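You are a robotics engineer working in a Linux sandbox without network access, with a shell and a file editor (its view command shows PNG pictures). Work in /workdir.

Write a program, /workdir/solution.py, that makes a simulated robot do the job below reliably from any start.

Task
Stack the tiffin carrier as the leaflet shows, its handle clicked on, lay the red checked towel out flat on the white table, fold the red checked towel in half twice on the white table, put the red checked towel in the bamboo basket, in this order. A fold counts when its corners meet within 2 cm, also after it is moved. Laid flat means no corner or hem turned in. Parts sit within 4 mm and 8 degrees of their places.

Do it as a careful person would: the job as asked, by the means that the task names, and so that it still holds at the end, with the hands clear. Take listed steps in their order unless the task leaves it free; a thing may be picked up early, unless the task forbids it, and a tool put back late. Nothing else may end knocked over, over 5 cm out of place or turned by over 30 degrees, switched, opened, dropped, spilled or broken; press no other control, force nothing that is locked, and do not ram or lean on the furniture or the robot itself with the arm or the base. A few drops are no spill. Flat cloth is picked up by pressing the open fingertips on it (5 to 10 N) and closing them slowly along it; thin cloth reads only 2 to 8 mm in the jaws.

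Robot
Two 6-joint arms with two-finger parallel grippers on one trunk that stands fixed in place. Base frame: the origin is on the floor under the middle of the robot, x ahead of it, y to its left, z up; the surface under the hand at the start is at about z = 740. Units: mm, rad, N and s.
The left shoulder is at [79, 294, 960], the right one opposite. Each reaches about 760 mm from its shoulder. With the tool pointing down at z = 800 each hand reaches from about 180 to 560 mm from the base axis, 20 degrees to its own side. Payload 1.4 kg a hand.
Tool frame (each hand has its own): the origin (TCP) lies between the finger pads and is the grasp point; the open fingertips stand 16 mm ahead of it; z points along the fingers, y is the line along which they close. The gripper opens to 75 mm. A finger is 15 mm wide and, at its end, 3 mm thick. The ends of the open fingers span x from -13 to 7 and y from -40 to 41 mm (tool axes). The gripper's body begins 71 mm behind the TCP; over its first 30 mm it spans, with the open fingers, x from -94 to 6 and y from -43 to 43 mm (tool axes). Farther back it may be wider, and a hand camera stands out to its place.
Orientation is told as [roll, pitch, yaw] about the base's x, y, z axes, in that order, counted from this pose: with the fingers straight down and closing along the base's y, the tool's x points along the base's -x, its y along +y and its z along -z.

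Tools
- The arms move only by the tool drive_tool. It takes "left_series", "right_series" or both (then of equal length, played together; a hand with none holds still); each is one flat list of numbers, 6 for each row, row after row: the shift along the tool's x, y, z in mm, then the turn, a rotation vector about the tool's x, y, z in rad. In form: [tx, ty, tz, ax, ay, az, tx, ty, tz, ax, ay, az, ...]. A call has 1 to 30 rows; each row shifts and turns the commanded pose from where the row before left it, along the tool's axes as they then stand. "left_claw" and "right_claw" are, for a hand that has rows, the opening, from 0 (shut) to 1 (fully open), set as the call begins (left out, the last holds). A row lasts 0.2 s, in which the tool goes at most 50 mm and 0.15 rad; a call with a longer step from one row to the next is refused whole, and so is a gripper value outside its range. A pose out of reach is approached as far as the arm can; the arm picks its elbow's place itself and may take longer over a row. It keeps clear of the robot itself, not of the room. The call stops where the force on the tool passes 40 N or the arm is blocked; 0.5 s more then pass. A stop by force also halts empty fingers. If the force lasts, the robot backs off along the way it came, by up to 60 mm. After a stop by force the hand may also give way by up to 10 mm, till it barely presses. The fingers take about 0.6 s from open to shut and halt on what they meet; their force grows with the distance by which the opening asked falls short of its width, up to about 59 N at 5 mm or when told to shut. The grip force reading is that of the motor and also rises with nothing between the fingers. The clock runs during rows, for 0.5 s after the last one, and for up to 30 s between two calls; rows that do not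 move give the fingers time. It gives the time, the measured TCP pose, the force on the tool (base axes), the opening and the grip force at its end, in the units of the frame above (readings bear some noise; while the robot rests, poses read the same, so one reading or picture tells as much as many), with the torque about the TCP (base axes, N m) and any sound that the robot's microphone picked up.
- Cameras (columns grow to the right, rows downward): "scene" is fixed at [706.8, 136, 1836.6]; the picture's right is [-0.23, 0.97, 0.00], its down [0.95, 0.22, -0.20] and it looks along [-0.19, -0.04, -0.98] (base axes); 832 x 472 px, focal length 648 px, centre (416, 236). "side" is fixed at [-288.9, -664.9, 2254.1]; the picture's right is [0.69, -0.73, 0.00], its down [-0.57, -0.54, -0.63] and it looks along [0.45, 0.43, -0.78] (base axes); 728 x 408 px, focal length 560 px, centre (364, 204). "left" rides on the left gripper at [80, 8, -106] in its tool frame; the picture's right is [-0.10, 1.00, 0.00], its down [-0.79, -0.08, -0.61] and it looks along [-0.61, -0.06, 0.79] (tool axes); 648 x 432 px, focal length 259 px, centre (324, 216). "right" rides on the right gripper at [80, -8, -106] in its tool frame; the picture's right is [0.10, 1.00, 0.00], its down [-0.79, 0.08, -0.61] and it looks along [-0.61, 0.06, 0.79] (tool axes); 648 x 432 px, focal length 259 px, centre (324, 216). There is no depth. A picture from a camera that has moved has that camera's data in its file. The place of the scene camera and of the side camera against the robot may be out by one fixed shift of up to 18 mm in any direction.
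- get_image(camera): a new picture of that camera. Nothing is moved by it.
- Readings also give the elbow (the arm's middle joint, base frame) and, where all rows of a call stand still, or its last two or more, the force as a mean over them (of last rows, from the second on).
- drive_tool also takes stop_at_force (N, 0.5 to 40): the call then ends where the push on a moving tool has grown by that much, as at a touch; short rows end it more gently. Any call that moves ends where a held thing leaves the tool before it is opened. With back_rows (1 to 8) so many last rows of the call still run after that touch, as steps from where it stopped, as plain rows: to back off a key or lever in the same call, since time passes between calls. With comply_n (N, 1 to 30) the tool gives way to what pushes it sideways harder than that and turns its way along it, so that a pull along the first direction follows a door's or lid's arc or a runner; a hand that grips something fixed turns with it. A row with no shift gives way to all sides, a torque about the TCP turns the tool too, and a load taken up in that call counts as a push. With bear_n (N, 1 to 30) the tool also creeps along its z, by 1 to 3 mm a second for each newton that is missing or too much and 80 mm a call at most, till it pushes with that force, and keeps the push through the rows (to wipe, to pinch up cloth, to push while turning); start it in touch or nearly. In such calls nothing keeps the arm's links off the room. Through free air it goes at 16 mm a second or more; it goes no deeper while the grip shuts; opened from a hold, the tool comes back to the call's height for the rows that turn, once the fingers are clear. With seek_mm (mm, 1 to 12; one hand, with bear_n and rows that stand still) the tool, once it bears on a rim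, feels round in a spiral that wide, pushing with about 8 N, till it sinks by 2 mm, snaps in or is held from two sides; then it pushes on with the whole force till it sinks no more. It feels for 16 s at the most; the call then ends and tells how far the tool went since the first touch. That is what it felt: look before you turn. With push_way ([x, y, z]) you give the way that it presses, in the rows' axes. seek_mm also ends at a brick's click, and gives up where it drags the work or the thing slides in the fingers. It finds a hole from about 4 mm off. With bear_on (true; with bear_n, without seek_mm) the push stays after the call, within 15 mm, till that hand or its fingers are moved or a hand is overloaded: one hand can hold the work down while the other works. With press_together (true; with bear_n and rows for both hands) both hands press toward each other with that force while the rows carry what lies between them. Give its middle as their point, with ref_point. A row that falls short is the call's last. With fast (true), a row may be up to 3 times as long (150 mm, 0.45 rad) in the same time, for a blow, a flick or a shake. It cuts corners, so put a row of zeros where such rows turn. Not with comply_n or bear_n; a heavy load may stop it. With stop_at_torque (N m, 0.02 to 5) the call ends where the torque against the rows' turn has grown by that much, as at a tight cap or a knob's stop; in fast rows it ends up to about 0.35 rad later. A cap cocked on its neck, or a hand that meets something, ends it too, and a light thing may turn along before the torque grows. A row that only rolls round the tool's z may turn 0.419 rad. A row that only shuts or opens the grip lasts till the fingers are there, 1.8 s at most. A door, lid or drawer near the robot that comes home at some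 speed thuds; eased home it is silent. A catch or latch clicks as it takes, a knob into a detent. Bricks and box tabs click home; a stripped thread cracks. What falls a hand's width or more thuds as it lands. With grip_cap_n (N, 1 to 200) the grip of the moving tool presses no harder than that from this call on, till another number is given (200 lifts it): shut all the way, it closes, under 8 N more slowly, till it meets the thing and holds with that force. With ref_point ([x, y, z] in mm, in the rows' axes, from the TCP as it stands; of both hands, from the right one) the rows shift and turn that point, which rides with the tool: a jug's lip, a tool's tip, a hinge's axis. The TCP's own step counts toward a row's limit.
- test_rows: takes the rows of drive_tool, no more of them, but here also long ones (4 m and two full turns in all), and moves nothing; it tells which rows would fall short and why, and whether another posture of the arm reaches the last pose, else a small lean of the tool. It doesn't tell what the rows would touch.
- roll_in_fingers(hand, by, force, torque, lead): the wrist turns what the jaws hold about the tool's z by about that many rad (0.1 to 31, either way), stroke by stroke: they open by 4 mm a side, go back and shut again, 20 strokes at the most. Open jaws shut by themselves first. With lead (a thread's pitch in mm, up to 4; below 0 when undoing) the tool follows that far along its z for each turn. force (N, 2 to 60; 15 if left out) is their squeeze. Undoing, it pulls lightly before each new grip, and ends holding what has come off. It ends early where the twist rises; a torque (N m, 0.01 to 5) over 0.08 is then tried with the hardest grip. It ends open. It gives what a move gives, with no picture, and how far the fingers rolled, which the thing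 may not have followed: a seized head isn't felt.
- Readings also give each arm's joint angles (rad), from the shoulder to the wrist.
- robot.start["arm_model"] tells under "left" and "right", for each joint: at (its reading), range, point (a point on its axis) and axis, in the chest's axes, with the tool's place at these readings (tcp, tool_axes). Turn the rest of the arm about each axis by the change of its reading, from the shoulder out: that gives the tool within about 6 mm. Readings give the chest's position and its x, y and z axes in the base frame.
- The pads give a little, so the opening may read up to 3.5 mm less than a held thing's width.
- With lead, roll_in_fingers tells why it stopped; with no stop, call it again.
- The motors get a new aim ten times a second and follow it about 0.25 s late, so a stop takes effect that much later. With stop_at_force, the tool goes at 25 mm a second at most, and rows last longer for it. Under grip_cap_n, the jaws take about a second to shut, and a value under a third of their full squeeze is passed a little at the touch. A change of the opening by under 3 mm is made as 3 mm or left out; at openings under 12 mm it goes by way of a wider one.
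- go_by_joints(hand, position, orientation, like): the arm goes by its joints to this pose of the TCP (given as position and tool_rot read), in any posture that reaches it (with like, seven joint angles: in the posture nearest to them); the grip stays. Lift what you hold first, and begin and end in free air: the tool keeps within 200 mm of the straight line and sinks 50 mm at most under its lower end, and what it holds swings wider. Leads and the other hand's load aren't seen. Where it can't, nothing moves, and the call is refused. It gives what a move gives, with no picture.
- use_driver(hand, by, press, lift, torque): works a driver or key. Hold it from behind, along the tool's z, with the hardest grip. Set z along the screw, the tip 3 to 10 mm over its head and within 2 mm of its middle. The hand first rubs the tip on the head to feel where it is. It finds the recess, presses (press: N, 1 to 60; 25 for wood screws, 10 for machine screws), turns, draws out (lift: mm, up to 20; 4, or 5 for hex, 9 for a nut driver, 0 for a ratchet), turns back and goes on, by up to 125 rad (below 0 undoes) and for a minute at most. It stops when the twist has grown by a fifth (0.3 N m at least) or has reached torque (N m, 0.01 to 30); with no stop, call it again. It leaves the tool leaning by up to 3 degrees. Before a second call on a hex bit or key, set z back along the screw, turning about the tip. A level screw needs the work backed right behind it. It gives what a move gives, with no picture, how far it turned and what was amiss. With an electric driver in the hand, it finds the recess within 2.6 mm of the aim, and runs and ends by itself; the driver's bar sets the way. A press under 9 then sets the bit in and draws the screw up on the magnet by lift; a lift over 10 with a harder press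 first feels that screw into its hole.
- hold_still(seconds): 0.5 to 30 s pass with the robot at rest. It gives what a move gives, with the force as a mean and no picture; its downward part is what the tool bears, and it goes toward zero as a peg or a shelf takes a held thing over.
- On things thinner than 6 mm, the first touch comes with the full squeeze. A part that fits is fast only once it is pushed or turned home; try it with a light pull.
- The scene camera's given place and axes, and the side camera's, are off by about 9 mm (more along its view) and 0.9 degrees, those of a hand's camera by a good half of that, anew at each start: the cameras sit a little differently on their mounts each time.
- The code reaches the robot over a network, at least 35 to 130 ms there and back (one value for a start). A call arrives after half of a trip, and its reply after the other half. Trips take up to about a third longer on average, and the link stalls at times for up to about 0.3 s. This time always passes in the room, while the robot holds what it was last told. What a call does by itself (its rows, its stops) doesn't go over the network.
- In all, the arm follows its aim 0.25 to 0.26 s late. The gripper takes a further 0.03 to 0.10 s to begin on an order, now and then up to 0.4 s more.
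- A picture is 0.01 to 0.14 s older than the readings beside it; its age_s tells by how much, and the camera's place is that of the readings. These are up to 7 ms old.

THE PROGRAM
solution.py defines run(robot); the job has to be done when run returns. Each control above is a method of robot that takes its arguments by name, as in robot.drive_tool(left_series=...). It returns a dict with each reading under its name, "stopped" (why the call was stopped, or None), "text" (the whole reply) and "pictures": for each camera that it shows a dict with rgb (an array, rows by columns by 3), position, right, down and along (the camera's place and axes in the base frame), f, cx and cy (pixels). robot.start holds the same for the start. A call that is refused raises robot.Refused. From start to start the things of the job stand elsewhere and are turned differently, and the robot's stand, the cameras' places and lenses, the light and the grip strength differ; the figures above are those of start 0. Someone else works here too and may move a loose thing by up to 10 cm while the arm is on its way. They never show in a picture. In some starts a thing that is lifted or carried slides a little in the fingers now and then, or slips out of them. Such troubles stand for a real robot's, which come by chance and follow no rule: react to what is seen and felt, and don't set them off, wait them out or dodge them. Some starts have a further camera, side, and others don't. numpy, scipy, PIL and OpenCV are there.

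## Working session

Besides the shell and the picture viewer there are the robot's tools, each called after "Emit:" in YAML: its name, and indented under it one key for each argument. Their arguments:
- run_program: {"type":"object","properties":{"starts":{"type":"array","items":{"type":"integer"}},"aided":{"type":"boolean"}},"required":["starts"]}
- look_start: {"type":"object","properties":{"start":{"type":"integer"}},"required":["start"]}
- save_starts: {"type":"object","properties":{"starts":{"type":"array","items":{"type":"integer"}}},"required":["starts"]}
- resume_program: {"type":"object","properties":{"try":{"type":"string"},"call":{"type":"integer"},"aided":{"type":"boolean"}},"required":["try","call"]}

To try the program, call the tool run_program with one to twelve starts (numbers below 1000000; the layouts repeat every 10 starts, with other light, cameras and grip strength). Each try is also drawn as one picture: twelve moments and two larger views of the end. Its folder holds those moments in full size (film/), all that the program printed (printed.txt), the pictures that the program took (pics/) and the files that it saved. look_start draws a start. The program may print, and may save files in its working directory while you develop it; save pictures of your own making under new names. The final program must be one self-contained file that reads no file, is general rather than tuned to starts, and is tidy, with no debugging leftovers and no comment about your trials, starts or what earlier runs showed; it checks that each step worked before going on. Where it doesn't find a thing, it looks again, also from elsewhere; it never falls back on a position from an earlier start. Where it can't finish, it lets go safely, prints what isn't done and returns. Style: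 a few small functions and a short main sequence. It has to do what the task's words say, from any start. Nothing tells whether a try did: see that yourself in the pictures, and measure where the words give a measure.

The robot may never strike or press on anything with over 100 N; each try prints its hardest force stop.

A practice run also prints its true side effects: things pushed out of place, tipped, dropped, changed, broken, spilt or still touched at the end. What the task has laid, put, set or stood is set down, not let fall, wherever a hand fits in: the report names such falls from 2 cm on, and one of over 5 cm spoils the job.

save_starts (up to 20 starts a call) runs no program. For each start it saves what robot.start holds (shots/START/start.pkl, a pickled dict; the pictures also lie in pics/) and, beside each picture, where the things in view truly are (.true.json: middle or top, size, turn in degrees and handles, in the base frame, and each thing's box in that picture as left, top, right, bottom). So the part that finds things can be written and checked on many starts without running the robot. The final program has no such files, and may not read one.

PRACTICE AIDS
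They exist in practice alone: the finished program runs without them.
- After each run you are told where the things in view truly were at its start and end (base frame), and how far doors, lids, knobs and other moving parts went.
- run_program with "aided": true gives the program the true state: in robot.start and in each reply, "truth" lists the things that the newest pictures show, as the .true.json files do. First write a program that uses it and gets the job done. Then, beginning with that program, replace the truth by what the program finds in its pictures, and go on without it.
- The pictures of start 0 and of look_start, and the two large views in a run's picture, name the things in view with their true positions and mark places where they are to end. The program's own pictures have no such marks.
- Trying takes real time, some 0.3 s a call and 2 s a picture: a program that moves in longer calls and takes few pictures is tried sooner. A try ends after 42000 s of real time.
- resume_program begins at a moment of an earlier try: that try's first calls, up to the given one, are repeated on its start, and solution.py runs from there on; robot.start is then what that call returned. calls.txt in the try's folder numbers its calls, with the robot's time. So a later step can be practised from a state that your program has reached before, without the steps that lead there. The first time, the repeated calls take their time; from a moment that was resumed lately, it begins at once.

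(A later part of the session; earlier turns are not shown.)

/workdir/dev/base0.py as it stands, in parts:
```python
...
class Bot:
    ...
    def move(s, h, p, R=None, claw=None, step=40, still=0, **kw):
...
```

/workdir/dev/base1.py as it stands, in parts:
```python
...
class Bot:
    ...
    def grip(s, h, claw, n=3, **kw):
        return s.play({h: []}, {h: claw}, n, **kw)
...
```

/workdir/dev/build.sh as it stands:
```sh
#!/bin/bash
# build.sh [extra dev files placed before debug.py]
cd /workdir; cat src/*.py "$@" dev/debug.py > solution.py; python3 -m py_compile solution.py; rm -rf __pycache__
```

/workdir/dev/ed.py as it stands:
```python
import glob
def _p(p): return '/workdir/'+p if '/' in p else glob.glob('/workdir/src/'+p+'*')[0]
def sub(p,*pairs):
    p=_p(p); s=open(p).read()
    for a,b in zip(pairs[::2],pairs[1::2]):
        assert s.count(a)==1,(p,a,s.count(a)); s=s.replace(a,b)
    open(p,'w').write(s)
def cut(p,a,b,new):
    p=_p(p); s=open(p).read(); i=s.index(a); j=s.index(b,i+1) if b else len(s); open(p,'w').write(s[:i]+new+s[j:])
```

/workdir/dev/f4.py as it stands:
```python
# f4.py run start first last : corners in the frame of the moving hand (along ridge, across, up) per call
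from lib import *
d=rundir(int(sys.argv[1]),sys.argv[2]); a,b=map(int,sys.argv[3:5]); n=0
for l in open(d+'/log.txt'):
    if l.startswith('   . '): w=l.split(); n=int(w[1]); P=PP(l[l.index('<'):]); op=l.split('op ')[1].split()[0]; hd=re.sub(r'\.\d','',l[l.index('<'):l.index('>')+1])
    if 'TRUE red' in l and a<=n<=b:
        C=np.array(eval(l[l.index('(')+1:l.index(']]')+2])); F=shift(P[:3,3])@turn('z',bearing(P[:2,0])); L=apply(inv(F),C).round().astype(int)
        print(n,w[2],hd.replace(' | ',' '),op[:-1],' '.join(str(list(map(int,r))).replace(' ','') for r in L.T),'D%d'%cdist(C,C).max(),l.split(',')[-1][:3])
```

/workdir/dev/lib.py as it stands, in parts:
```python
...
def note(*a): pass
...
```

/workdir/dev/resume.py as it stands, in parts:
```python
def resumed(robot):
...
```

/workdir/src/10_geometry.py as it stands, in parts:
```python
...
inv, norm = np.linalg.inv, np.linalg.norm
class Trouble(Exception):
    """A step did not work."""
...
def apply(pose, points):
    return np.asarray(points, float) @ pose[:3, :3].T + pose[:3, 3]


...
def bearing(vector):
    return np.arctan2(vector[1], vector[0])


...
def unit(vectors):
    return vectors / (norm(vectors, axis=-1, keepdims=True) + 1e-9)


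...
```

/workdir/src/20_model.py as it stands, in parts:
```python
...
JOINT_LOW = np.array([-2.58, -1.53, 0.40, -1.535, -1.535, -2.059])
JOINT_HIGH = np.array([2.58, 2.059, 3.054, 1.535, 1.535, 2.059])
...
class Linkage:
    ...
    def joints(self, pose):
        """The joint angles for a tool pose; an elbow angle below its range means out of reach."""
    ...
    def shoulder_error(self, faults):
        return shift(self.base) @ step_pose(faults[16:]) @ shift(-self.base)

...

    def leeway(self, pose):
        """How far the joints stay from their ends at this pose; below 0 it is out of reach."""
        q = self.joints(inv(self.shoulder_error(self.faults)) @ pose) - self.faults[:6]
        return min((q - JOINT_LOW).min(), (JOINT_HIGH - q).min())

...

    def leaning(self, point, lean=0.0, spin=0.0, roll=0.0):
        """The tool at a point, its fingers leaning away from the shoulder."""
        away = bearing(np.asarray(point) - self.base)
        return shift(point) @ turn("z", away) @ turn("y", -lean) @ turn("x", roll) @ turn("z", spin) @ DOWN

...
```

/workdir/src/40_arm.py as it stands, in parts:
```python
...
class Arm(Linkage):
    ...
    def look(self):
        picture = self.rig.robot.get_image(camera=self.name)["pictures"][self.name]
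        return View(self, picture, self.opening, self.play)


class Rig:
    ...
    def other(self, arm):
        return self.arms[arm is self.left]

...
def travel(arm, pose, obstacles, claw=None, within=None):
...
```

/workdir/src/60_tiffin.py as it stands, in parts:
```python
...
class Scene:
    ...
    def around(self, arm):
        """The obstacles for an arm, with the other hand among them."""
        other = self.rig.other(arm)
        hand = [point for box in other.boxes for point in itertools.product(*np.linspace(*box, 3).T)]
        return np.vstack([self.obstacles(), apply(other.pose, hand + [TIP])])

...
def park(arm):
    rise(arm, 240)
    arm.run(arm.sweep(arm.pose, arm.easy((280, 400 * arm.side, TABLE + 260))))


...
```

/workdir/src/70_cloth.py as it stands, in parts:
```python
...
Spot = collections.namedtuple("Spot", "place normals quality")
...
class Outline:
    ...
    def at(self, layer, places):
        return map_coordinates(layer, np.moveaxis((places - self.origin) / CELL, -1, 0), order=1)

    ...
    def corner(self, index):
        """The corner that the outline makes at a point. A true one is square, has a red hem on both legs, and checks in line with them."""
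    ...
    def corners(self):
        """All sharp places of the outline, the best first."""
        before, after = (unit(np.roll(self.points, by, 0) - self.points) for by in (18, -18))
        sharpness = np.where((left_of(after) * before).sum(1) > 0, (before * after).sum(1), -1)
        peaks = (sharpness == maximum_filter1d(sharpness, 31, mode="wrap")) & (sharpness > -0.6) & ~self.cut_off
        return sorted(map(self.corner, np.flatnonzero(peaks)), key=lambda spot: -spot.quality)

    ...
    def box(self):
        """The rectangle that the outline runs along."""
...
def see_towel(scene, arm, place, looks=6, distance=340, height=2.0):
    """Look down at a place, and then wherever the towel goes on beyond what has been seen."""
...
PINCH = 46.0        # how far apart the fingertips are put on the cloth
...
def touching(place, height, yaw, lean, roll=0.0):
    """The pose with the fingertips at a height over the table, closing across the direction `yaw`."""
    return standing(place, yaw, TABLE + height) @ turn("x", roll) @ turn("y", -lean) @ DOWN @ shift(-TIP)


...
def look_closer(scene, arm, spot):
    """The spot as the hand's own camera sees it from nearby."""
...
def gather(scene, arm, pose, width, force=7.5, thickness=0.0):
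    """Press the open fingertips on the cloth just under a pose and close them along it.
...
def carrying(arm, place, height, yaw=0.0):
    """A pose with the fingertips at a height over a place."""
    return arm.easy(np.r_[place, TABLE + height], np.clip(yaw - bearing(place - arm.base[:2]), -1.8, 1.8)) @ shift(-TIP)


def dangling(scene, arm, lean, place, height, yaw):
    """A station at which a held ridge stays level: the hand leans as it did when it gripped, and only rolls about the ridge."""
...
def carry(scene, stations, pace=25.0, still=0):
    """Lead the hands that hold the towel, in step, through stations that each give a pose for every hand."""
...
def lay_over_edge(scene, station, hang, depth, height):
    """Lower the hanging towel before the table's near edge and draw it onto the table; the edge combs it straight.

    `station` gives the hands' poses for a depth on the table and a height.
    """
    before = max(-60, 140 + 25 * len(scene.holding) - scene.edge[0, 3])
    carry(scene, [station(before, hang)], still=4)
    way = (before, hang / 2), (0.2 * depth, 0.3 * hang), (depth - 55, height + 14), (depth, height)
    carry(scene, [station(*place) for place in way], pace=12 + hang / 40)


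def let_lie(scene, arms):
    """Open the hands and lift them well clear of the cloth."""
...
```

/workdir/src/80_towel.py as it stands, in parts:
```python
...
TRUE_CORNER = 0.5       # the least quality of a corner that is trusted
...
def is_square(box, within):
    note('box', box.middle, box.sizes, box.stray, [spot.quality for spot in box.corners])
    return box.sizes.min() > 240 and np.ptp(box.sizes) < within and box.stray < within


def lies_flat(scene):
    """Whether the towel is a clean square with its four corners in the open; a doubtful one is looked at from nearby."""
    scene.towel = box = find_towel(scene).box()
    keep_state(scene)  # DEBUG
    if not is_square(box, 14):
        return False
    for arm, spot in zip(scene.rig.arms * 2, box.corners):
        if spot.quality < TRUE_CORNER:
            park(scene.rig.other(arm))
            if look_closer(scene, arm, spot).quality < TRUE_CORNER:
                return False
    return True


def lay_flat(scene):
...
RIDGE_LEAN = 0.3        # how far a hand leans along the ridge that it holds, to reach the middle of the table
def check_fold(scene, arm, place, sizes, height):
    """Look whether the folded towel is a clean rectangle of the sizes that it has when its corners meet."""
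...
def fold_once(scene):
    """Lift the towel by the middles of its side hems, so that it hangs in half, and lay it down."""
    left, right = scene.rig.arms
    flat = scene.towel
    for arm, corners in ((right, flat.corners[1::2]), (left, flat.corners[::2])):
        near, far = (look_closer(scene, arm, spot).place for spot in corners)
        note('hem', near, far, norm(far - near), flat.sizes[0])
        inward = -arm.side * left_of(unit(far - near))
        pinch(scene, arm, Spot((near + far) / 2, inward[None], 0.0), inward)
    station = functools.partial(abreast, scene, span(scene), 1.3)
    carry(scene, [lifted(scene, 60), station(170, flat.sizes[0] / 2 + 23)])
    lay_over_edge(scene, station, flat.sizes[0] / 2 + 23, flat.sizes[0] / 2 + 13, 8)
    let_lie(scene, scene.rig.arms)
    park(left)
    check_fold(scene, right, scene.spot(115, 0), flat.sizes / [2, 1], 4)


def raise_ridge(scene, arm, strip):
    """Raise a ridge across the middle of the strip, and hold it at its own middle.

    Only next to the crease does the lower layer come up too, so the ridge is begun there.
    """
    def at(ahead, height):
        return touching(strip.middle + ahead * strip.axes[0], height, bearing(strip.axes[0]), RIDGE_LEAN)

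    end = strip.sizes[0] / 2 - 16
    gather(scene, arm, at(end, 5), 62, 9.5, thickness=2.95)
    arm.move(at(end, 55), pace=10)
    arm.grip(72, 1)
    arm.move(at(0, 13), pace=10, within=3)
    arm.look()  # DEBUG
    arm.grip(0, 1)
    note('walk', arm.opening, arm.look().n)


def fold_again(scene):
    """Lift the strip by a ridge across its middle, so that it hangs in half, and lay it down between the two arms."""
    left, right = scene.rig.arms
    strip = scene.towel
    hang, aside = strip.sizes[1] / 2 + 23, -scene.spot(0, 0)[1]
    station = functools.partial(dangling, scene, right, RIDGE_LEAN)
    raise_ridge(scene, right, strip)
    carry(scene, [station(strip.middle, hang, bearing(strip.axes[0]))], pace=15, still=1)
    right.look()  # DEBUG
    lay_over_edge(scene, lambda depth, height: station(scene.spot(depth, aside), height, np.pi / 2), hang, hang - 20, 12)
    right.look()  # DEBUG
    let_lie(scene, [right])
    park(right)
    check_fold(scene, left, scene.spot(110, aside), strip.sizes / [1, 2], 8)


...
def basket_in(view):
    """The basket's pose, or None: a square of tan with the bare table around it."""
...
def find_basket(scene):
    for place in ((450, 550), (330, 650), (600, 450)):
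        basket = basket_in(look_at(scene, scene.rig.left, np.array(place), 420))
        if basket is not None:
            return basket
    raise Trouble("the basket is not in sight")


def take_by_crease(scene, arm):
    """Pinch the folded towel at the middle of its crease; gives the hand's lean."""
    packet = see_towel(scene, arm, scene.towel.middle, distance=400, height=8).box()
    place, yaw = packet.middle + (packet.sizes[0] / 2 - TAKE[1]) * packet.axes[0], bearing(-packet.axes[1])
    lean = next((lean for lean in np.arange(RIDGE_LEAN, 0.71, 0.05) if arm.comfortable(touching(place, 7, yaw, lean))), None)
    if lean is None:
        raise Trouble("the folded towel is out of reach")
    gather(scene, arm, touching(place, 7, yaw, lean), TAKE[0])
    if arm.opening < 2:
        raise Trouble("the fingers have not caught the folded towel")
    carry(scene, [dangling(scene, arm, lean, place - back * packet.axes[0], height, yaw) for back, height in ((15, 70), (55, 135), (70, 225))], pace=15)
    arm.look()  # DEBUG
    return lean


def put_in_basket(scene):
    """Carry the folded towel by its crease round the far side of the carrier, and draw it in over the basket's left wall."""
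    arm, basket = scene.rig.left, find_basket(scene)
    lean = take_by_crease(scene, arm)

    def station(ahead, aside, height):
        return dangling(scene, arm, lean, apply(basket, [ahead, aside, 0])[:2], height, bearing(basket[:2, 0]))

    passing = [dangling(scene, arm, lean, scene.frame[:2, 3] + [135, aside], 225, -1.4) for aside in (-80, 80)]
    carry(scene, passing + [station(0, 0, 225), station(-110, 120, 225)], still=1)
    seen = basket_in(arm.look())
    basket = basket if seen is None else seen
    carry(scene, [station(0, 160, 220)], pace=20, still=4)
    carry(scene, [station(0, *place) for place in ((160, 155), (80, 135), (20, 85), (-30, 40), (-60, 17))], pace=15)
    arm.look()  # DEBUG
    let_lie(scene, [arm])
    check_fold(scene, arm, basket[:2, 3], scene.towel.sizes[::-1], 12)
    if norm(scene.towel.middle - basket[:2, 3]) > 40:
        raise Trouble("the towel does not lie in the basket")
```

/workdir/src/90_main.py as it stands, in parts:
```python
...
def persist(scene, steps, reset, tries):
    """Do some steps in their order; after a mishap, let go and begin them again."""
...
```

```bash
cd /workdir/dev; cat > e.py <<'E'
from ed import *
cut('20_model','    def leeway(','    def leaning(','''    def unloaded_angles(self, pose):
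        return self.joints(inv(self.shoulder_error(self.faults)) @ pose) - self.faults[:6]

    def leeway(self, pose):
        """How far the joints stay from their ends at this pose; below 0 it is out of reach."""
        q = self.unloaded_angles(pose)
        return min((q - JOINT_LOW).min(), (JOINT_HIGH - q).min())

    def comfortable(self, pose):
        return self.leeway(pose) > 0.1 and self.unloaded_angles(pose)[2] > 0.7

''')
sub('70_cloth','140 + 25 * len(scene.holding) - scene','186 - scene')
open('/workdir/src/70_cloth.py','a').write('''def iron(scene, arm, corner):
    """Stroke outward over a corner with the shut fingers, and press its tip down."""
    poses = [carrying(arm, corner.place + inside * corner.normals.sum(0), height, -0.8 * arm.side)
             for inside, height in ((36, 50), (32, 7), (5, 4), (5, -8), (0, 60))]
    travel(arm, poses[0], scene.around(arm), claw=0)
    for pose, within in zip(poses[1:], (2.5, 2.5, None, None)):
        arm.move(pose, pace=12, within=within)
        arm.look()  # DEBUG


''')
sub('80_towel','''    if not is_square(box, 14):
        return False
    for arm, spot in zip(scene.rig.arms * 2, box.corners):
        if spot.quality < TRUE_CORNER:
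            park(scene.rig.other(arm))
            if look_closer(scene, arm, spot).quality < TRUE_CORNER:
                return False
    return True
''','''    if not is_square(box, 14):
        return False
    for arm in scene.rig.arms:
        park(scene.rig.other(arm))
        for spot in box.corners[arm is scene.rig.right::2]:
            iron(scene, arm, look_closer(scene, arm, spot))
            if look_closer(scene, arm, spot).quality < TRUE_CORNER:
                return False
    return True
''','a doubtful one is looked at from nearby','each is ironed and looked at from nearby',
'Spot((near + far) / 2, inward','Spot((near + far) / 2 - 1.5 * unit(far - near), inward',
'strip.middle + ahead * strip.axes[0], height, bear','strip.middle + [ahead, 2] @ strip.axes, height, bear',
'''    end = strip.sizes[0] / 2 - 16
    gather(scene, arm, at(end, 5), 62, 9.5, thickness=2.95)
    arm.move(at(end, 55), pace=10)
    arm.grip(72, 1)
    arm.move(at(0, 13), pace=10, within=3)
    arm.look()  # DEBUG
    arm.grip(0, 1)
    note('walk', arm.opening, arm.look().n)
''','''    places = np.linspace(strip.sizes[0] / 2 - 16, 0, 4)
    gather(scene, arm, at(places[0], 5), 62, 9.5, thickness=2.6)
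    for here, there in zip(places, places[1:]):
        arm.move(at(here, 36), pace=10)
        arm.grip(26, 1)
        arm.move(at(there, 14), pace=10, within=2.5)
        arm.grip(0, 1)
        note('walk', arm.opening, arm.look().n)
''','+ 23, -scene.spot(0, 0)[1]','+ 23, 18 - scene.spot(0, 0)[1]')
cut('80_towel','def take_by_crease(',None,'''def take_by_crease(scene, arm):
    """Lift the folded towel by the middle of its crease; gives the hand's lean."""
    for _ in range(3):
        packet = see_towel(scene, arm, scene.towel.middle, distance=400, height=8).box()
        place, yaw = packet.middle + (packet.sizes[0] / 2 - 18) * packet.axes[0], bearing(-packet.axes[1])
        lean = next((lean for lean in np.arange(RIDGE_LEAN, 0.71, 0.05) if arm.comfortable(touching(place, 7, yaw, lean))), None)
        if lean is None:
            raise Trouble("the folded towel is out of reach")
        gather(scene, arm, touching(place, 7, yaw, lean), PINCH)
        if arm.opening > 2.8:
            way = (15, 70), (55, 135), (70, 225)
            carry(scene, [dangling(scene, arm, lean, place - back * packet.axes[0], height, yaw) for back, height in way], pace=15)
            arm.look()  # DEBUG
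            return lean
        let_lie(scene, [arm])
    raise Trouble("the fingers do not catch all layers of the folded towel")


def put_in_basket(scene):
    """Carry the folded towel round the far side of the carrier, and draw it in over the basket's far wall."""
    arm, basket = scene.rig.left, find_basket(scene)
    lean = take_by_crease(scene, arm)

    def station(ahead, height, aside=0, yaw=np.pi / 2):
        return dangling(scene, arm, lean, apply(basket, [ahead, aside, 0])[:2], height, bearing(basket[:2, 0]) + yaw)

    passing = [dangling(scene, arm, lean, scene.frame[:2, 3] + [135, aside], 225, -1.4) for aside in (-80, 80)]
    carry(scene, passing + [station(50, 225, 0, 0), station(130, 220, -60)], still=1)
    seen = basket_in(arm.look())
    basket = basket if seen is None else seen
    carry(scene, [station(150, 210)], pace=20, still=4)
    way = (150, 150), (80, 130), (20, 85), (-30, 40), (-66, 15)
    carry(scene, [station(*place) for place in way], pace=15)
    arm.look()  # DEBUG
    let_lie(scene, [arm])
    check_fold(scene, arm, basket[:2, 3], scene.towel.sizes, 12)
    if norm(scene.towel.middle - basket[:2, 3]) > 40:
        raise Trouble("the towel does not lie in the basket")


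''')
E
python3 e.py; tail -c 300 ../src/70_cloth.py | cat -A | tail -4; grep -n -B3 "^def iron" ../src/70_cloth.py; python3 dry.py | cut -c1-230
```

```text
        arm.move(pose, pace=12, within=within)$
        arm.look()  # DEBUG$
$
$
272-        arm.move(station(starts, 8)[arm], pace=15, within=3)
273-    carry(scene, [station(starts, -7), station(ends, -7)], pace=10)
274-    carry(scene, [station(ends, 60)], pace=15)
275:def iron(scene, arm, corner):
20 330.0 [387. 261.] 177 253 309 353 put_in_basket: the left hand finds no free way [('put_in_basket', 307), ('carry', 235)]
21 330.0 [420. 300.] 176 251 308 352 put_in_basket: the left hand finds no free way [('put_in_basket', 307), ('carry', 235)]
22 330.0 [428. 251.] 177 253 310 354 put_in_basket: the left hand finds no free way [('put_in_basket', 307), ('carry', 235)]
13 330.0 [406. 300.] 176 251 308 352 put_in_basket: the left hand finds no free way [('put_in_basket', 307), ('carry', 235)]
24 280.0 [370. 300.] 176 250 306 350 389
25 330.0 [439. 398.] 176 250 306 350 put_in_basket: the left hand finds no free way [('put_in_basket', 307), ('carry', 235)]
16 230.0 [326. 352.] 176 251 306 349 389
27 330.0 [398. 264.] 177 253 309 353 393
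28 330.0 [420. 350.] 176 251 307 351 put_in_basket: the left hand finds no free way [('put_in_basket', 307), ('carry', 235)]
29 330.0 [420. 250.] 177 253 309 353 393
```

```bash
cd /workdir/dev; cat > e.py <<'E'
from ed import *
sub('70_cloth','pace=15)\ndef iron','pace=15)\n\n\ndef iron')
sub('80_towel','[station(50, 225, 0, 0), station(130, 220, -60)]','[station(-20, 225, 0, 0), station(0, 225), station(130, 220, -60)]')
E
python3 e.py; head -c 100 ../src/80_towel.py | cat -A | head -3;  python3 dry.py | cut -c1-230
cat > x25.py <<'E'
def run(robot):
    scene = resumed(robot)
    if scene.towel.sizes[0] > 250:
        note('flat', lies_flat(scene))
        persist(scene, [fold_once], lambda scene: None, tries=1)
    persist(scene, [fold_again, put_in_basket], lambda scene: None, tries=1)
E
./build.sh dev/resume.py dev/x25.py
```

```text
# ---------------------------------------------------------------- laying the towel flat$
$
TRUE_CORNE20 330.0 [387. 261.] 177 253 309 353 394
21 330.0 [420. 300.] 176 251 308 352 392
22 330.0 [428. 251.] 177 253 310 354 396
13 330.0 [406. 300.] 176 251 308 352 393
24 280.0 [370. 300.] 176 250 306 350 390
25 330.0 [439. 398.] 176 250 306 350 put_in_basket: the left hand finds no free way [('put_in_basket', 312), ('carry', 235)]
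16 230.0 [326. 352.] 176 251 306 349 390
27 330.0 [398. 264.] 177 253 309 353 393
28 330.0 [420. 350.] 176 251 307 351 393
29 330.0 [420. 250.] 177 253 309 353 394
```

Emit:
resume_program:
  try: "042_start69"
  call: 536
  aided: true

```text
start 69: the program ran to its end; ended at 966 s after 191 calls; force stops 0; side effects: serbet on the floor; picture: runs/043_start69/film.png
truly, at the start (base frame, mm): tiffin frame middle [420.0, 250.0, 831.0], turned -90.0 degrees; rice tier middle [441.0, -83.0, 766.0], turned 21.0 degrees; rendang tier middle [404.0, 87.0, 766.0], turned 93.0 degrees; green bean tier middle [560.0, 250.0, 766.0], turned -90.0 degrees; tiffin lid middle [610.0, -94.0, 753.0], turned -95.0 degrees; tiffin handle middle [571.0, 71.0, 749.0], turned -92.0 degrees; red checked towel middle [569.0, -303.0, 762.0], its own corners [[670.0, -248.0, 750.0], [600.0, -325.0, 741.0], [478.0, -380.0, 741.0], [575.0, -252.0, 776.0]], 21% lying open; white table top [737.0, 240.0, 740.0], turned -90.0 degrees; towel basket top [465.0, 463.0, 744.0], turned -88.0 degrees; bamboo basket middle [465.0, 463.0, 757.0], turned -88.0 degrees
truly, at the end (base frame, mm): tiffin frame middle [421.0, 252.0, 831.0], turned -91.0 degrees; rice tier middle [421.0, 253.0, 770.0], turned -90.0 degrees; rendang tier middle [421.0, 252.0, 816.0], turned -91.0 degrees; green bean tier middle [420.0, 252.0, 862.0], turned -91.0 degrees; tiffin lid middle [421.0, 253.0, 895.0], turned -80.0 degrees; tiffin handle middle [421.0, 252.0, 923.0], turned 89.0 degrees; red checked towel middle [54.0, 830.0, 14.0], its own corners [[61.0, 860.0, 1.0], [55.0, 918.0, 4.0], [-1.0, 923.0, 1.0], [149.0, 900.0, 11.0]], 27% lying open; white table top [737.0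, 240.0, 740.0], turned -90.0 degrees; towel basket top [465.0, 463.0, 744.0], turned -88.0 degrees
in see_towel
    outline = Outline(views, scene.edge, height)
  File "solution.py", line 1376, in __init__
    raise Trouble("the towel is not in sight")
<run_path>.Trouble: the towel is not in sight
```

Emit:
resume_program:
  try: "042_start65"
  call: 554
  aided: true

```text
start 65: the program ran to its end; ended at 890 s after 71 calls; force stops 0; side effects: none; picture: runs/044_start65/film.png
truly, at the start (base frame, mm): tiffin frame middle [416.0, 352.0, 831.0], turned -90.0 degrees; rice tier middle [466.0, 29.0, 766.0], turned 1.0 degrees; rendang tier middle [439.0, 195.0, 766.0], turned 175.0 degrees; green bean tier middle [569.0, 353.0, 766.0], turned -97.0 degrees; tiffin lid middle [642.0, 22.0, 753.0], turned 119.0 degrees; tiffin handle middle [580.0, 185.0, 749.0], turned -99.0 degrees; red checked towel middle [466.0, -245.0, 760.0], its own corners [[522.0, -164.0, 751.0], [500.0, -269.0, 741.0], [382.0, -347.0, 741.0], [472.0, -179.0, 741.0]], 20% lying open; white table top [737.0, 340.0, 740.0], turned -90.0 degrees; towel basket top [479.0, 593.0, 744.0], turned -92.0 degrees
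truly, at the end (base frame, mm): tiffin frame middle [416.0, 351.0, 831.0], turned -90.0 degrees; rice tier middle [415.0, 350.0, 770.0], turned 90.0 degrees; rendang tier middle [415.0, 350.0, 816.0], turned -89.0 degrees; green bean tier middle [415.0, 350.0, 862.0], turned -89.0 degrees; tiffin lid middle [417.0, 352.0, 895.0], turned 114.0 degrees; tiffin handle middle [416.0, 351.0, 923.0], turned 91.0 degrees; red checked towel middle [488.0, 592.0, 748.0], its own corners [[539.0, 697.0, 746.0], [572.0, 660.0, 745.0], [577.0, 659.0, 746.0], [578.0, 663.0, 748.0]], 29% lying open; white table top [737.0, 340.0, 740.0], turned -90.0 degrees; towel basket top [479.0, 593.0, 744.0], turned -92.0 degrees; bamboo basket middle [479.0, 593.0, 757.0], turned -92.0 degrees
```

```bash
cd /workdir/dev; grep "^STEP\|^TROUBLE\|^flat\|^FOLD\|^basket\|^real\|^hem\|!!" ../runs/043_start69/log.txt | cut -c1-250; grep "TRUE red" ../runs/043_start69/log.txt | head -16 | cut -c30-; python3 f4.py 43 69 660 730; echo; python3 f4.py 44 65 554 630
```

```text
flat True
STEP fold_once
hem [343.0,-243.3] [675.9,-244.6] 332.93 337.16
hem [350.2,81.5] [682.1,80.9] 331.99 337.16
FOLD [439.4,-91.5] [171.0,333.1] [168.6,335.9] 7.07 (0.87 0.81 0.85 0.79)
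STEP fold_again
FOLD [435.2,33.4] [169.4,166.8] [171.0,166.5] 6.29 (0.84 0.77 0.14 0.04)
STEP put_in_basket
basket 0.71 <466.0 460.0 740.0 | y2.0 p0.0 r0.0>
basket 0.39 <100.0 824.0 740.0 | y0.8 p0.0 r0.0>
TROUBLE the towel is not in sight (put_in_basket check_fold see_towel __init__)
real 490.45
([[672,74,741],[677,-262,741],[340,-265,741],[348,62,753]],1,753)
([[664,84,741],[664,-251,741],[329,-252,741],[335,78,753]],1,753)
([[663,86,741],[660,-248,741],[324,-247,741],[333,83,753]],1,753)
([[663,86,741],[660,-248,741],[324,-247,741],[334,82,753]],1,753)
([[663,86,741],[660,-248,741],[324,-247,741],[334,81,753]],1,753)
([[663,86,741],[660,-248,741],[324,-247,741],[333,81,753]],1,753)
([[668,90,741],[662,-245,741],[328,-243,741],[338,84,753]],0.99,753)
([[671,92,741],[663,-245,741],[329,-241,741],[341,86,753]],1,753)
([[669,95,741],[666,-242,741],[330,-240,741],[341,86,753]],1,753)
([[675,95,741],[666,-241,741],[333,-237,741],[345,90,753]],1,753)
([[671,97,741],[668,-240,741],[333,-237,741],[345,90,753]],1,753)
([[670,95,741],[667,-241,741],[330,-241,741],[342,88,753]],1,753)
([[670,95,741],[667,-241,741],[331,-241,741],[342,88,753]],1,753)
([[675,90,741],[674,-247,741],[336,-245,741],[347,83,753]],1,753)
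([[675,90,741],[676,-248,741],[337,-246,741],[347,82,753]],1,753)
([[675,89,741],[673,-248,741],[337,-246,741],[347,82,753]],1,753)
661 r <506 -91 741 y0 p-16 r-0> 3.8 [-134,-131,-131,-129] [167,-164,-164,155] [0,1,3,14] D331 763
662 r <508 -90 742 y-0 p-17 r-0> 3.5 [-137,-137,-137,-132] [167,-166,-166,155] [-2,-1,1,12] D333 766
664 r <508 -90 768 y0 p-16 r-0> 3.5 [-136,-137,-137,-131] [165,-167,-167,153] [-27,-26,-24,-13] D332 785
665 r <508 -90 767 y0 p-16 r-0> 26.5 [-135,-137,-137,-130] [166,-168,-167,153] [-27,-26,-24,-13] D334 771
669 r <486 -88 756 y-0 p-17 r-0> 3.0 [-113,-113,-113,-108] [165,-168,-168,152] [-15,-14,-12,-1] D333 772
671 r <483 -90 766 y-0 p-16 r-0> 3.0 [-109,-110,-110,-104] [165,-168,-167,153] [-26,-25,-23,-12] D333 782
672 r <483 -89 768 y-0 p-16 r-0> 26.0 [-110,-110,-110,-105] [165,-168,-167,153] [-27,-26,-24,-13] D333 774
674 r <463 -89 754 y-0 p-17 r0> 3.0 [-90,-89,-88,-85] [164,-166,-165,152] [-13,-12,-10,1] D330 774
676 r <461 -89 775 y0 p-17 r-0> 3.0 [-85,-87,-86,-81] [161,-164,-163,148] [-34,-33,-31,-20] D325 795
677 r <462 -88 776 y0 p-17 r-0> 26.0 [-86,-87,-86,-82] [161,-164,-163,148] [-36,-35,-33,-22] D325 778
679 r <440 -90 754 y-0 p-17 r0> 3.2 [-63,-65,-64,-59] [159,-161,-159,145] [-13,-12,-10,1] D320 779
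681 r <436 -91 926 y-0 p-16 r-0> 3.2 [-46,-51,-56,-37] [19,0,-25,29] [-176,-172,-165,-160] D57 950
681 r <436 -91 926 y-0 p-16 r-0> 3.2 [-45,-50,-55,-37] [19,0,-23,29] [-176,-172,-165,-160] D55 950
683 r <267 16 930 y89 p-17 r-0> 3.2 [-33,-38,-44,-21] [27,9,-12,36] [-175,-172,-165,-159] D53 955
684 r <491 28 759 y91 p-17 r-3> 3.2 [-65,-65,-69,-56] [160,158,149,148] [-14,-18,-18,-2] D21 784
686 r <493 30 760 y91 p-18 r-3> 20.2 [-66,-66,-70,-57] [162,160,151,151] [-15,-19,-19,-2] D21 776
687 r <492 28 858 y92 p-18 r-4> 20.2 [-62,-62,-66,-53] [162,160,151,149] [-114,-117,-117,-100] D22 758
707 l <499 23 743 y-98 p-16 r-0> 45.5 [87,86,90,76] [-156,-154,-144,-144] [2,-2,-2,15] D22 758
709 l <496 25 742 y-97 p-16 r-1> 3.2 [84,84,88,73] [-149,-148,-139,-129] [1,-2,-2,15] D28 768
710 l <498 23 744 y-97 p-16 r-0> 3.2 [83,83,87,72] [-151,-150,-141,-131] [0,-3,-3,14] D28 769
712 l <430 33 956 y-100 p-17 r6> 3.0 [68,71,56,43] [-14,-3,25,-45] [-159,-157,-146,-126] D73 981
712 l <430 33 956 y-100 p-17 r6> 3.0 [65,66,49,43] [-10,1,27,-45] [-160,-158,-146,-126] D74 981
714 l <448 454 969 y14 p-17 r-1> 3.0 [51,51,34,38] [0,14,40,-40] [-160,-159,-146,-126] D82 993
715 l <592 404 966 y97 p-16 r-21> 3.0 [51,50,43,44] [-2,11,38,-39] [-162,-161,-149,-126] D80 987
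715 l <592 404 966 y97 p-16 r-21> 3.0 [50,48,42,44] [-2,10,37,-40] [-162,-161,-150,-126] D80 987
717 l <255 823 944 y103 p-12 r-46> 2.8 [39,39,38,38] [-13,0,42,-49] [-159,-161,-150,-119] D96 961
718 l <255 823 944 y103 p-12 r-46> 2.8 [41,38,39,37] [-15,-2,41,-51] [-159,-161,-150,-119] D97 961
719 l <39 823 755 y91 p-17 r-1> 2.8 [59,61,43,51] [24,37,66,-18] [-159,-153,-137,-127] D85 778
719 l <39 823 755 y91 p-17 r-1> 2.8 [58,59,43,50] [20,34,62,-22] [-159,-154,-138,-127] D85 778
721 l <38 823 754 y91 p-17 r-1> 19.8 [36,94,101,74] [-23,-19,37,-112] [-754,-751,-754,-744] D152 50)

560 r <477 -43 737 y0 p-15 r-0> 5.1 [-84,-100,-96,-82] [176,-153,-153,176] [6,8,4,3] D329 766
561 r <483 -41 743 y-0 p-16 r-0> 5.1 [-96,-103,-100,-95] [176,-154,-154,175] [1,3,-1,-2] D330 768
563 r <486 -40 768 y-0 p-16 r-0> 5.1 [-100,-97,-94,-99] [175,-151,-151,174] [-24,-22,-26,-27] D326 788
564 r <486 -39 769 y-0 p-17 r0> 25.9 [-100,-96,-93,-99] [174,-153,-153,173] [-25,-23,-27,-28] D327 775
567 r <465 -41 754 y-0 p-17 r0> 3.5 [-67,-74,-71,-67] [163,-152,-152,164] [-8,-8,-12,-13] D316 778
569 r <463 -40 774 y-0 p-17 r-0> 3.5 [-66,-69,-66,-66] [162,-151,-152,163] [-28,-28,-32,-33] D315 797
570 r <463 -40 774 y-0 p-17 r-0> 26.5 [-66,-69,-66,-66] [162,-152,-152,163] [-29,-29,-33,-34] D315 788
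572 r <442 -39 755 y-0 p-17 r-0> 3.5 [-45,-47,-44,-45] [161,-150,-151,162] [-9,-9,-13,-14] D313 789
574 r <441 -39 775 y-0 p-17 r0> 3.5 [-43,-46,-43,-43] [158,-144,-145,158] [-29,-29,-33,-34] D303 810
575 r <442 -40 775 y-0 p-17 r0> 25.7 [-44,-46,-43,-44] [158,-145,-145,158] [-30,-30,-34,-35] D303 788
577 r <421 -41 753 y-0 p-17 r0> 3.8 [-29,-26,-23,-29] [150,-143,-143,150] [-9,-8,-12,-13] D293 792
579 r <418 -41 927 y-0 p-17 r0> 3.8 [-26,-25,-20,-22] [16,-11,-4,10] [-154,-152,-158,-158] D27 962
579 r <418 -41 927 y-0 p-17 r0> 3.8 [-26,-26,-20,-23] [19,-9,1,16] [-154,-152,-158,-158] D28 962
581 r <245 20 931 y88 p-17 r-0> 3.8 [-48,-45,-43,-46] [-3,-36,-33,-16] [-150,-148,-154,-154] D33 967
582 r <467 23 759 y90 p-17 r0> 3.8 [-50,-49,-46,-49] [134,123,128,133] [-12,-19,-18,-19] D13 795
584 r <469 23 759 y90 p-17 r-0> 19.7 [-51,-50,-47,-50] [135,125,129,134] [-12,-19,-18,-19] D12 792
585 r <471 21 867 y91 p-17 r-0> 19.7 [-47,-47,-43,-46] [135,126,131,136] [-118,-127,-126,-126] D12 757
605 l <478 20 740 y-100 p-16 r-0> 46.2 [74,72,69,73] [-130,-123,-127,-131] [9,0,1,1] D12 757
607 l <475 20 740 y-100 p-17 r-1> 3.0 [75,73,70,74] [-115,-120,-124,-129] [10,0,1,3] D15 771
608 l <477 20 743 y-100 p-17 r-1> 3.0 [75,72,70,74] [-116,-122,-126,-131] [6,-3,-2,0] D15 772
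610 l <414 33 956 y-101 p-17 r3> 3.0 [67,59,63,65] [-26,28,15,4] [-121,-156,-152,-152] D64 979
610 l <414 33 956 y-101 p-17 r3> 3.0 [73,59,63,66] [-17,35,23,12] [-122,-155,-152,-152] D63 979
612 l <447 579 968 y1 p-18 r6> 3.0 [83,68,79,82] [-33,33,20,9] [-128,-162,-159,-159] D75 986
613 l <588 514 966 y95 p-15 r-28> 3.0 [59,43,45,51] [-63,9,0,-8] [-127,-167,-164,-164] D84 980
613 l <588 514 966 y95 p-15 r-28> 3.0 [56,45,48,52] [-65,6,-3,-10] [-127,-168,-165,-164] D82 980
615 l <618 572 948 y98 p-13 r-39> 3.0 [47,37,35,40] [-68,5,-9,-16] [-128,-170,-167,-166] D84 959
616 l <410 586 754 y88 p-17 r-1> 2.7 [115,79,78,82] [-123,-159,-163,-165] [-8,-9,-8,-7] D53 782
618 l <410 586 753 y88 p-17 r-1> 19.7 [115,79,78,82] [-125,-159,-164,-165] [-8,-9,-8,-6] D53 769
619 l <407 584 858 y87 p-16 r-0> 19.7 [117,82,81,85] [-127,-161,-166,-167] [-113,-114,-113,-111] D53 765
```

```bash
cd /workdir && ls . src dev && wc -l src/*
```

```text
.:
dev
my
pics
runs
shots
solution.py
src
start0

dev:
base0.py
base1.py
build.sh
cal1.py
cal2.py
cal3.py
cal4.py
debug.py
dry.py
e.py
e1.py
e2.py
e3.py
ed.py
f2.py
f3.py
f4.py
f5.py
lg.sh
lib.py
lk.sh
mont.py
mv.sh
resume.py
sh2.py
show.py
t1.py
t10.py
t11.py
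t12.py
t13.py
t14.py
t15.py
t16.py
t17.py
t18.py
t19.py
t2.py
t20.py
t21.py
t22.py
t23.py
t3.py
t30.py
t31.py
t32.py
t33.py
t34.py
t35.py
t36.py
t37.py
t38.py
t39.py
t4.py
t40.py
t41.py
t42.py
t5.py
t50.py
t51.py
t52.py
t53.py
t54.py
t55.py
t56.py
t57.py
t58.py
t59.py
t6.py
t7.py
t8.py
t9.py
tips.py
tl.sh
top.py
tops.py
vw.py
x1.py
x10.py
x11.py
x12.py
x13.py
x14.py
x15.py
x16.py
x17.py
x18.py
x2.py
x20.py
x21.py
x22.py
x23.py
x24.py
x25.py
x3.py
x4.py
x5.py
x6.py
x7.py
x8.py
x9.py
zoom.py

src:
10_geometry.py
20_model.py
30_view.py
40_arm.py
50_parts.py
60_tiffin.py
70_cloth.py
80_towel.py
90_main.py
   91 src/10_geometry.py
  110 src/20_model.py
  248 src/30_view.py
  183 src/40_arm.py
  306 src/50_parts.py
  390 src/60_tiffin.py
  286 src/70_cloth.py
  319 src/80_towel.py
   71 src/90_main.py
 2004 total
```

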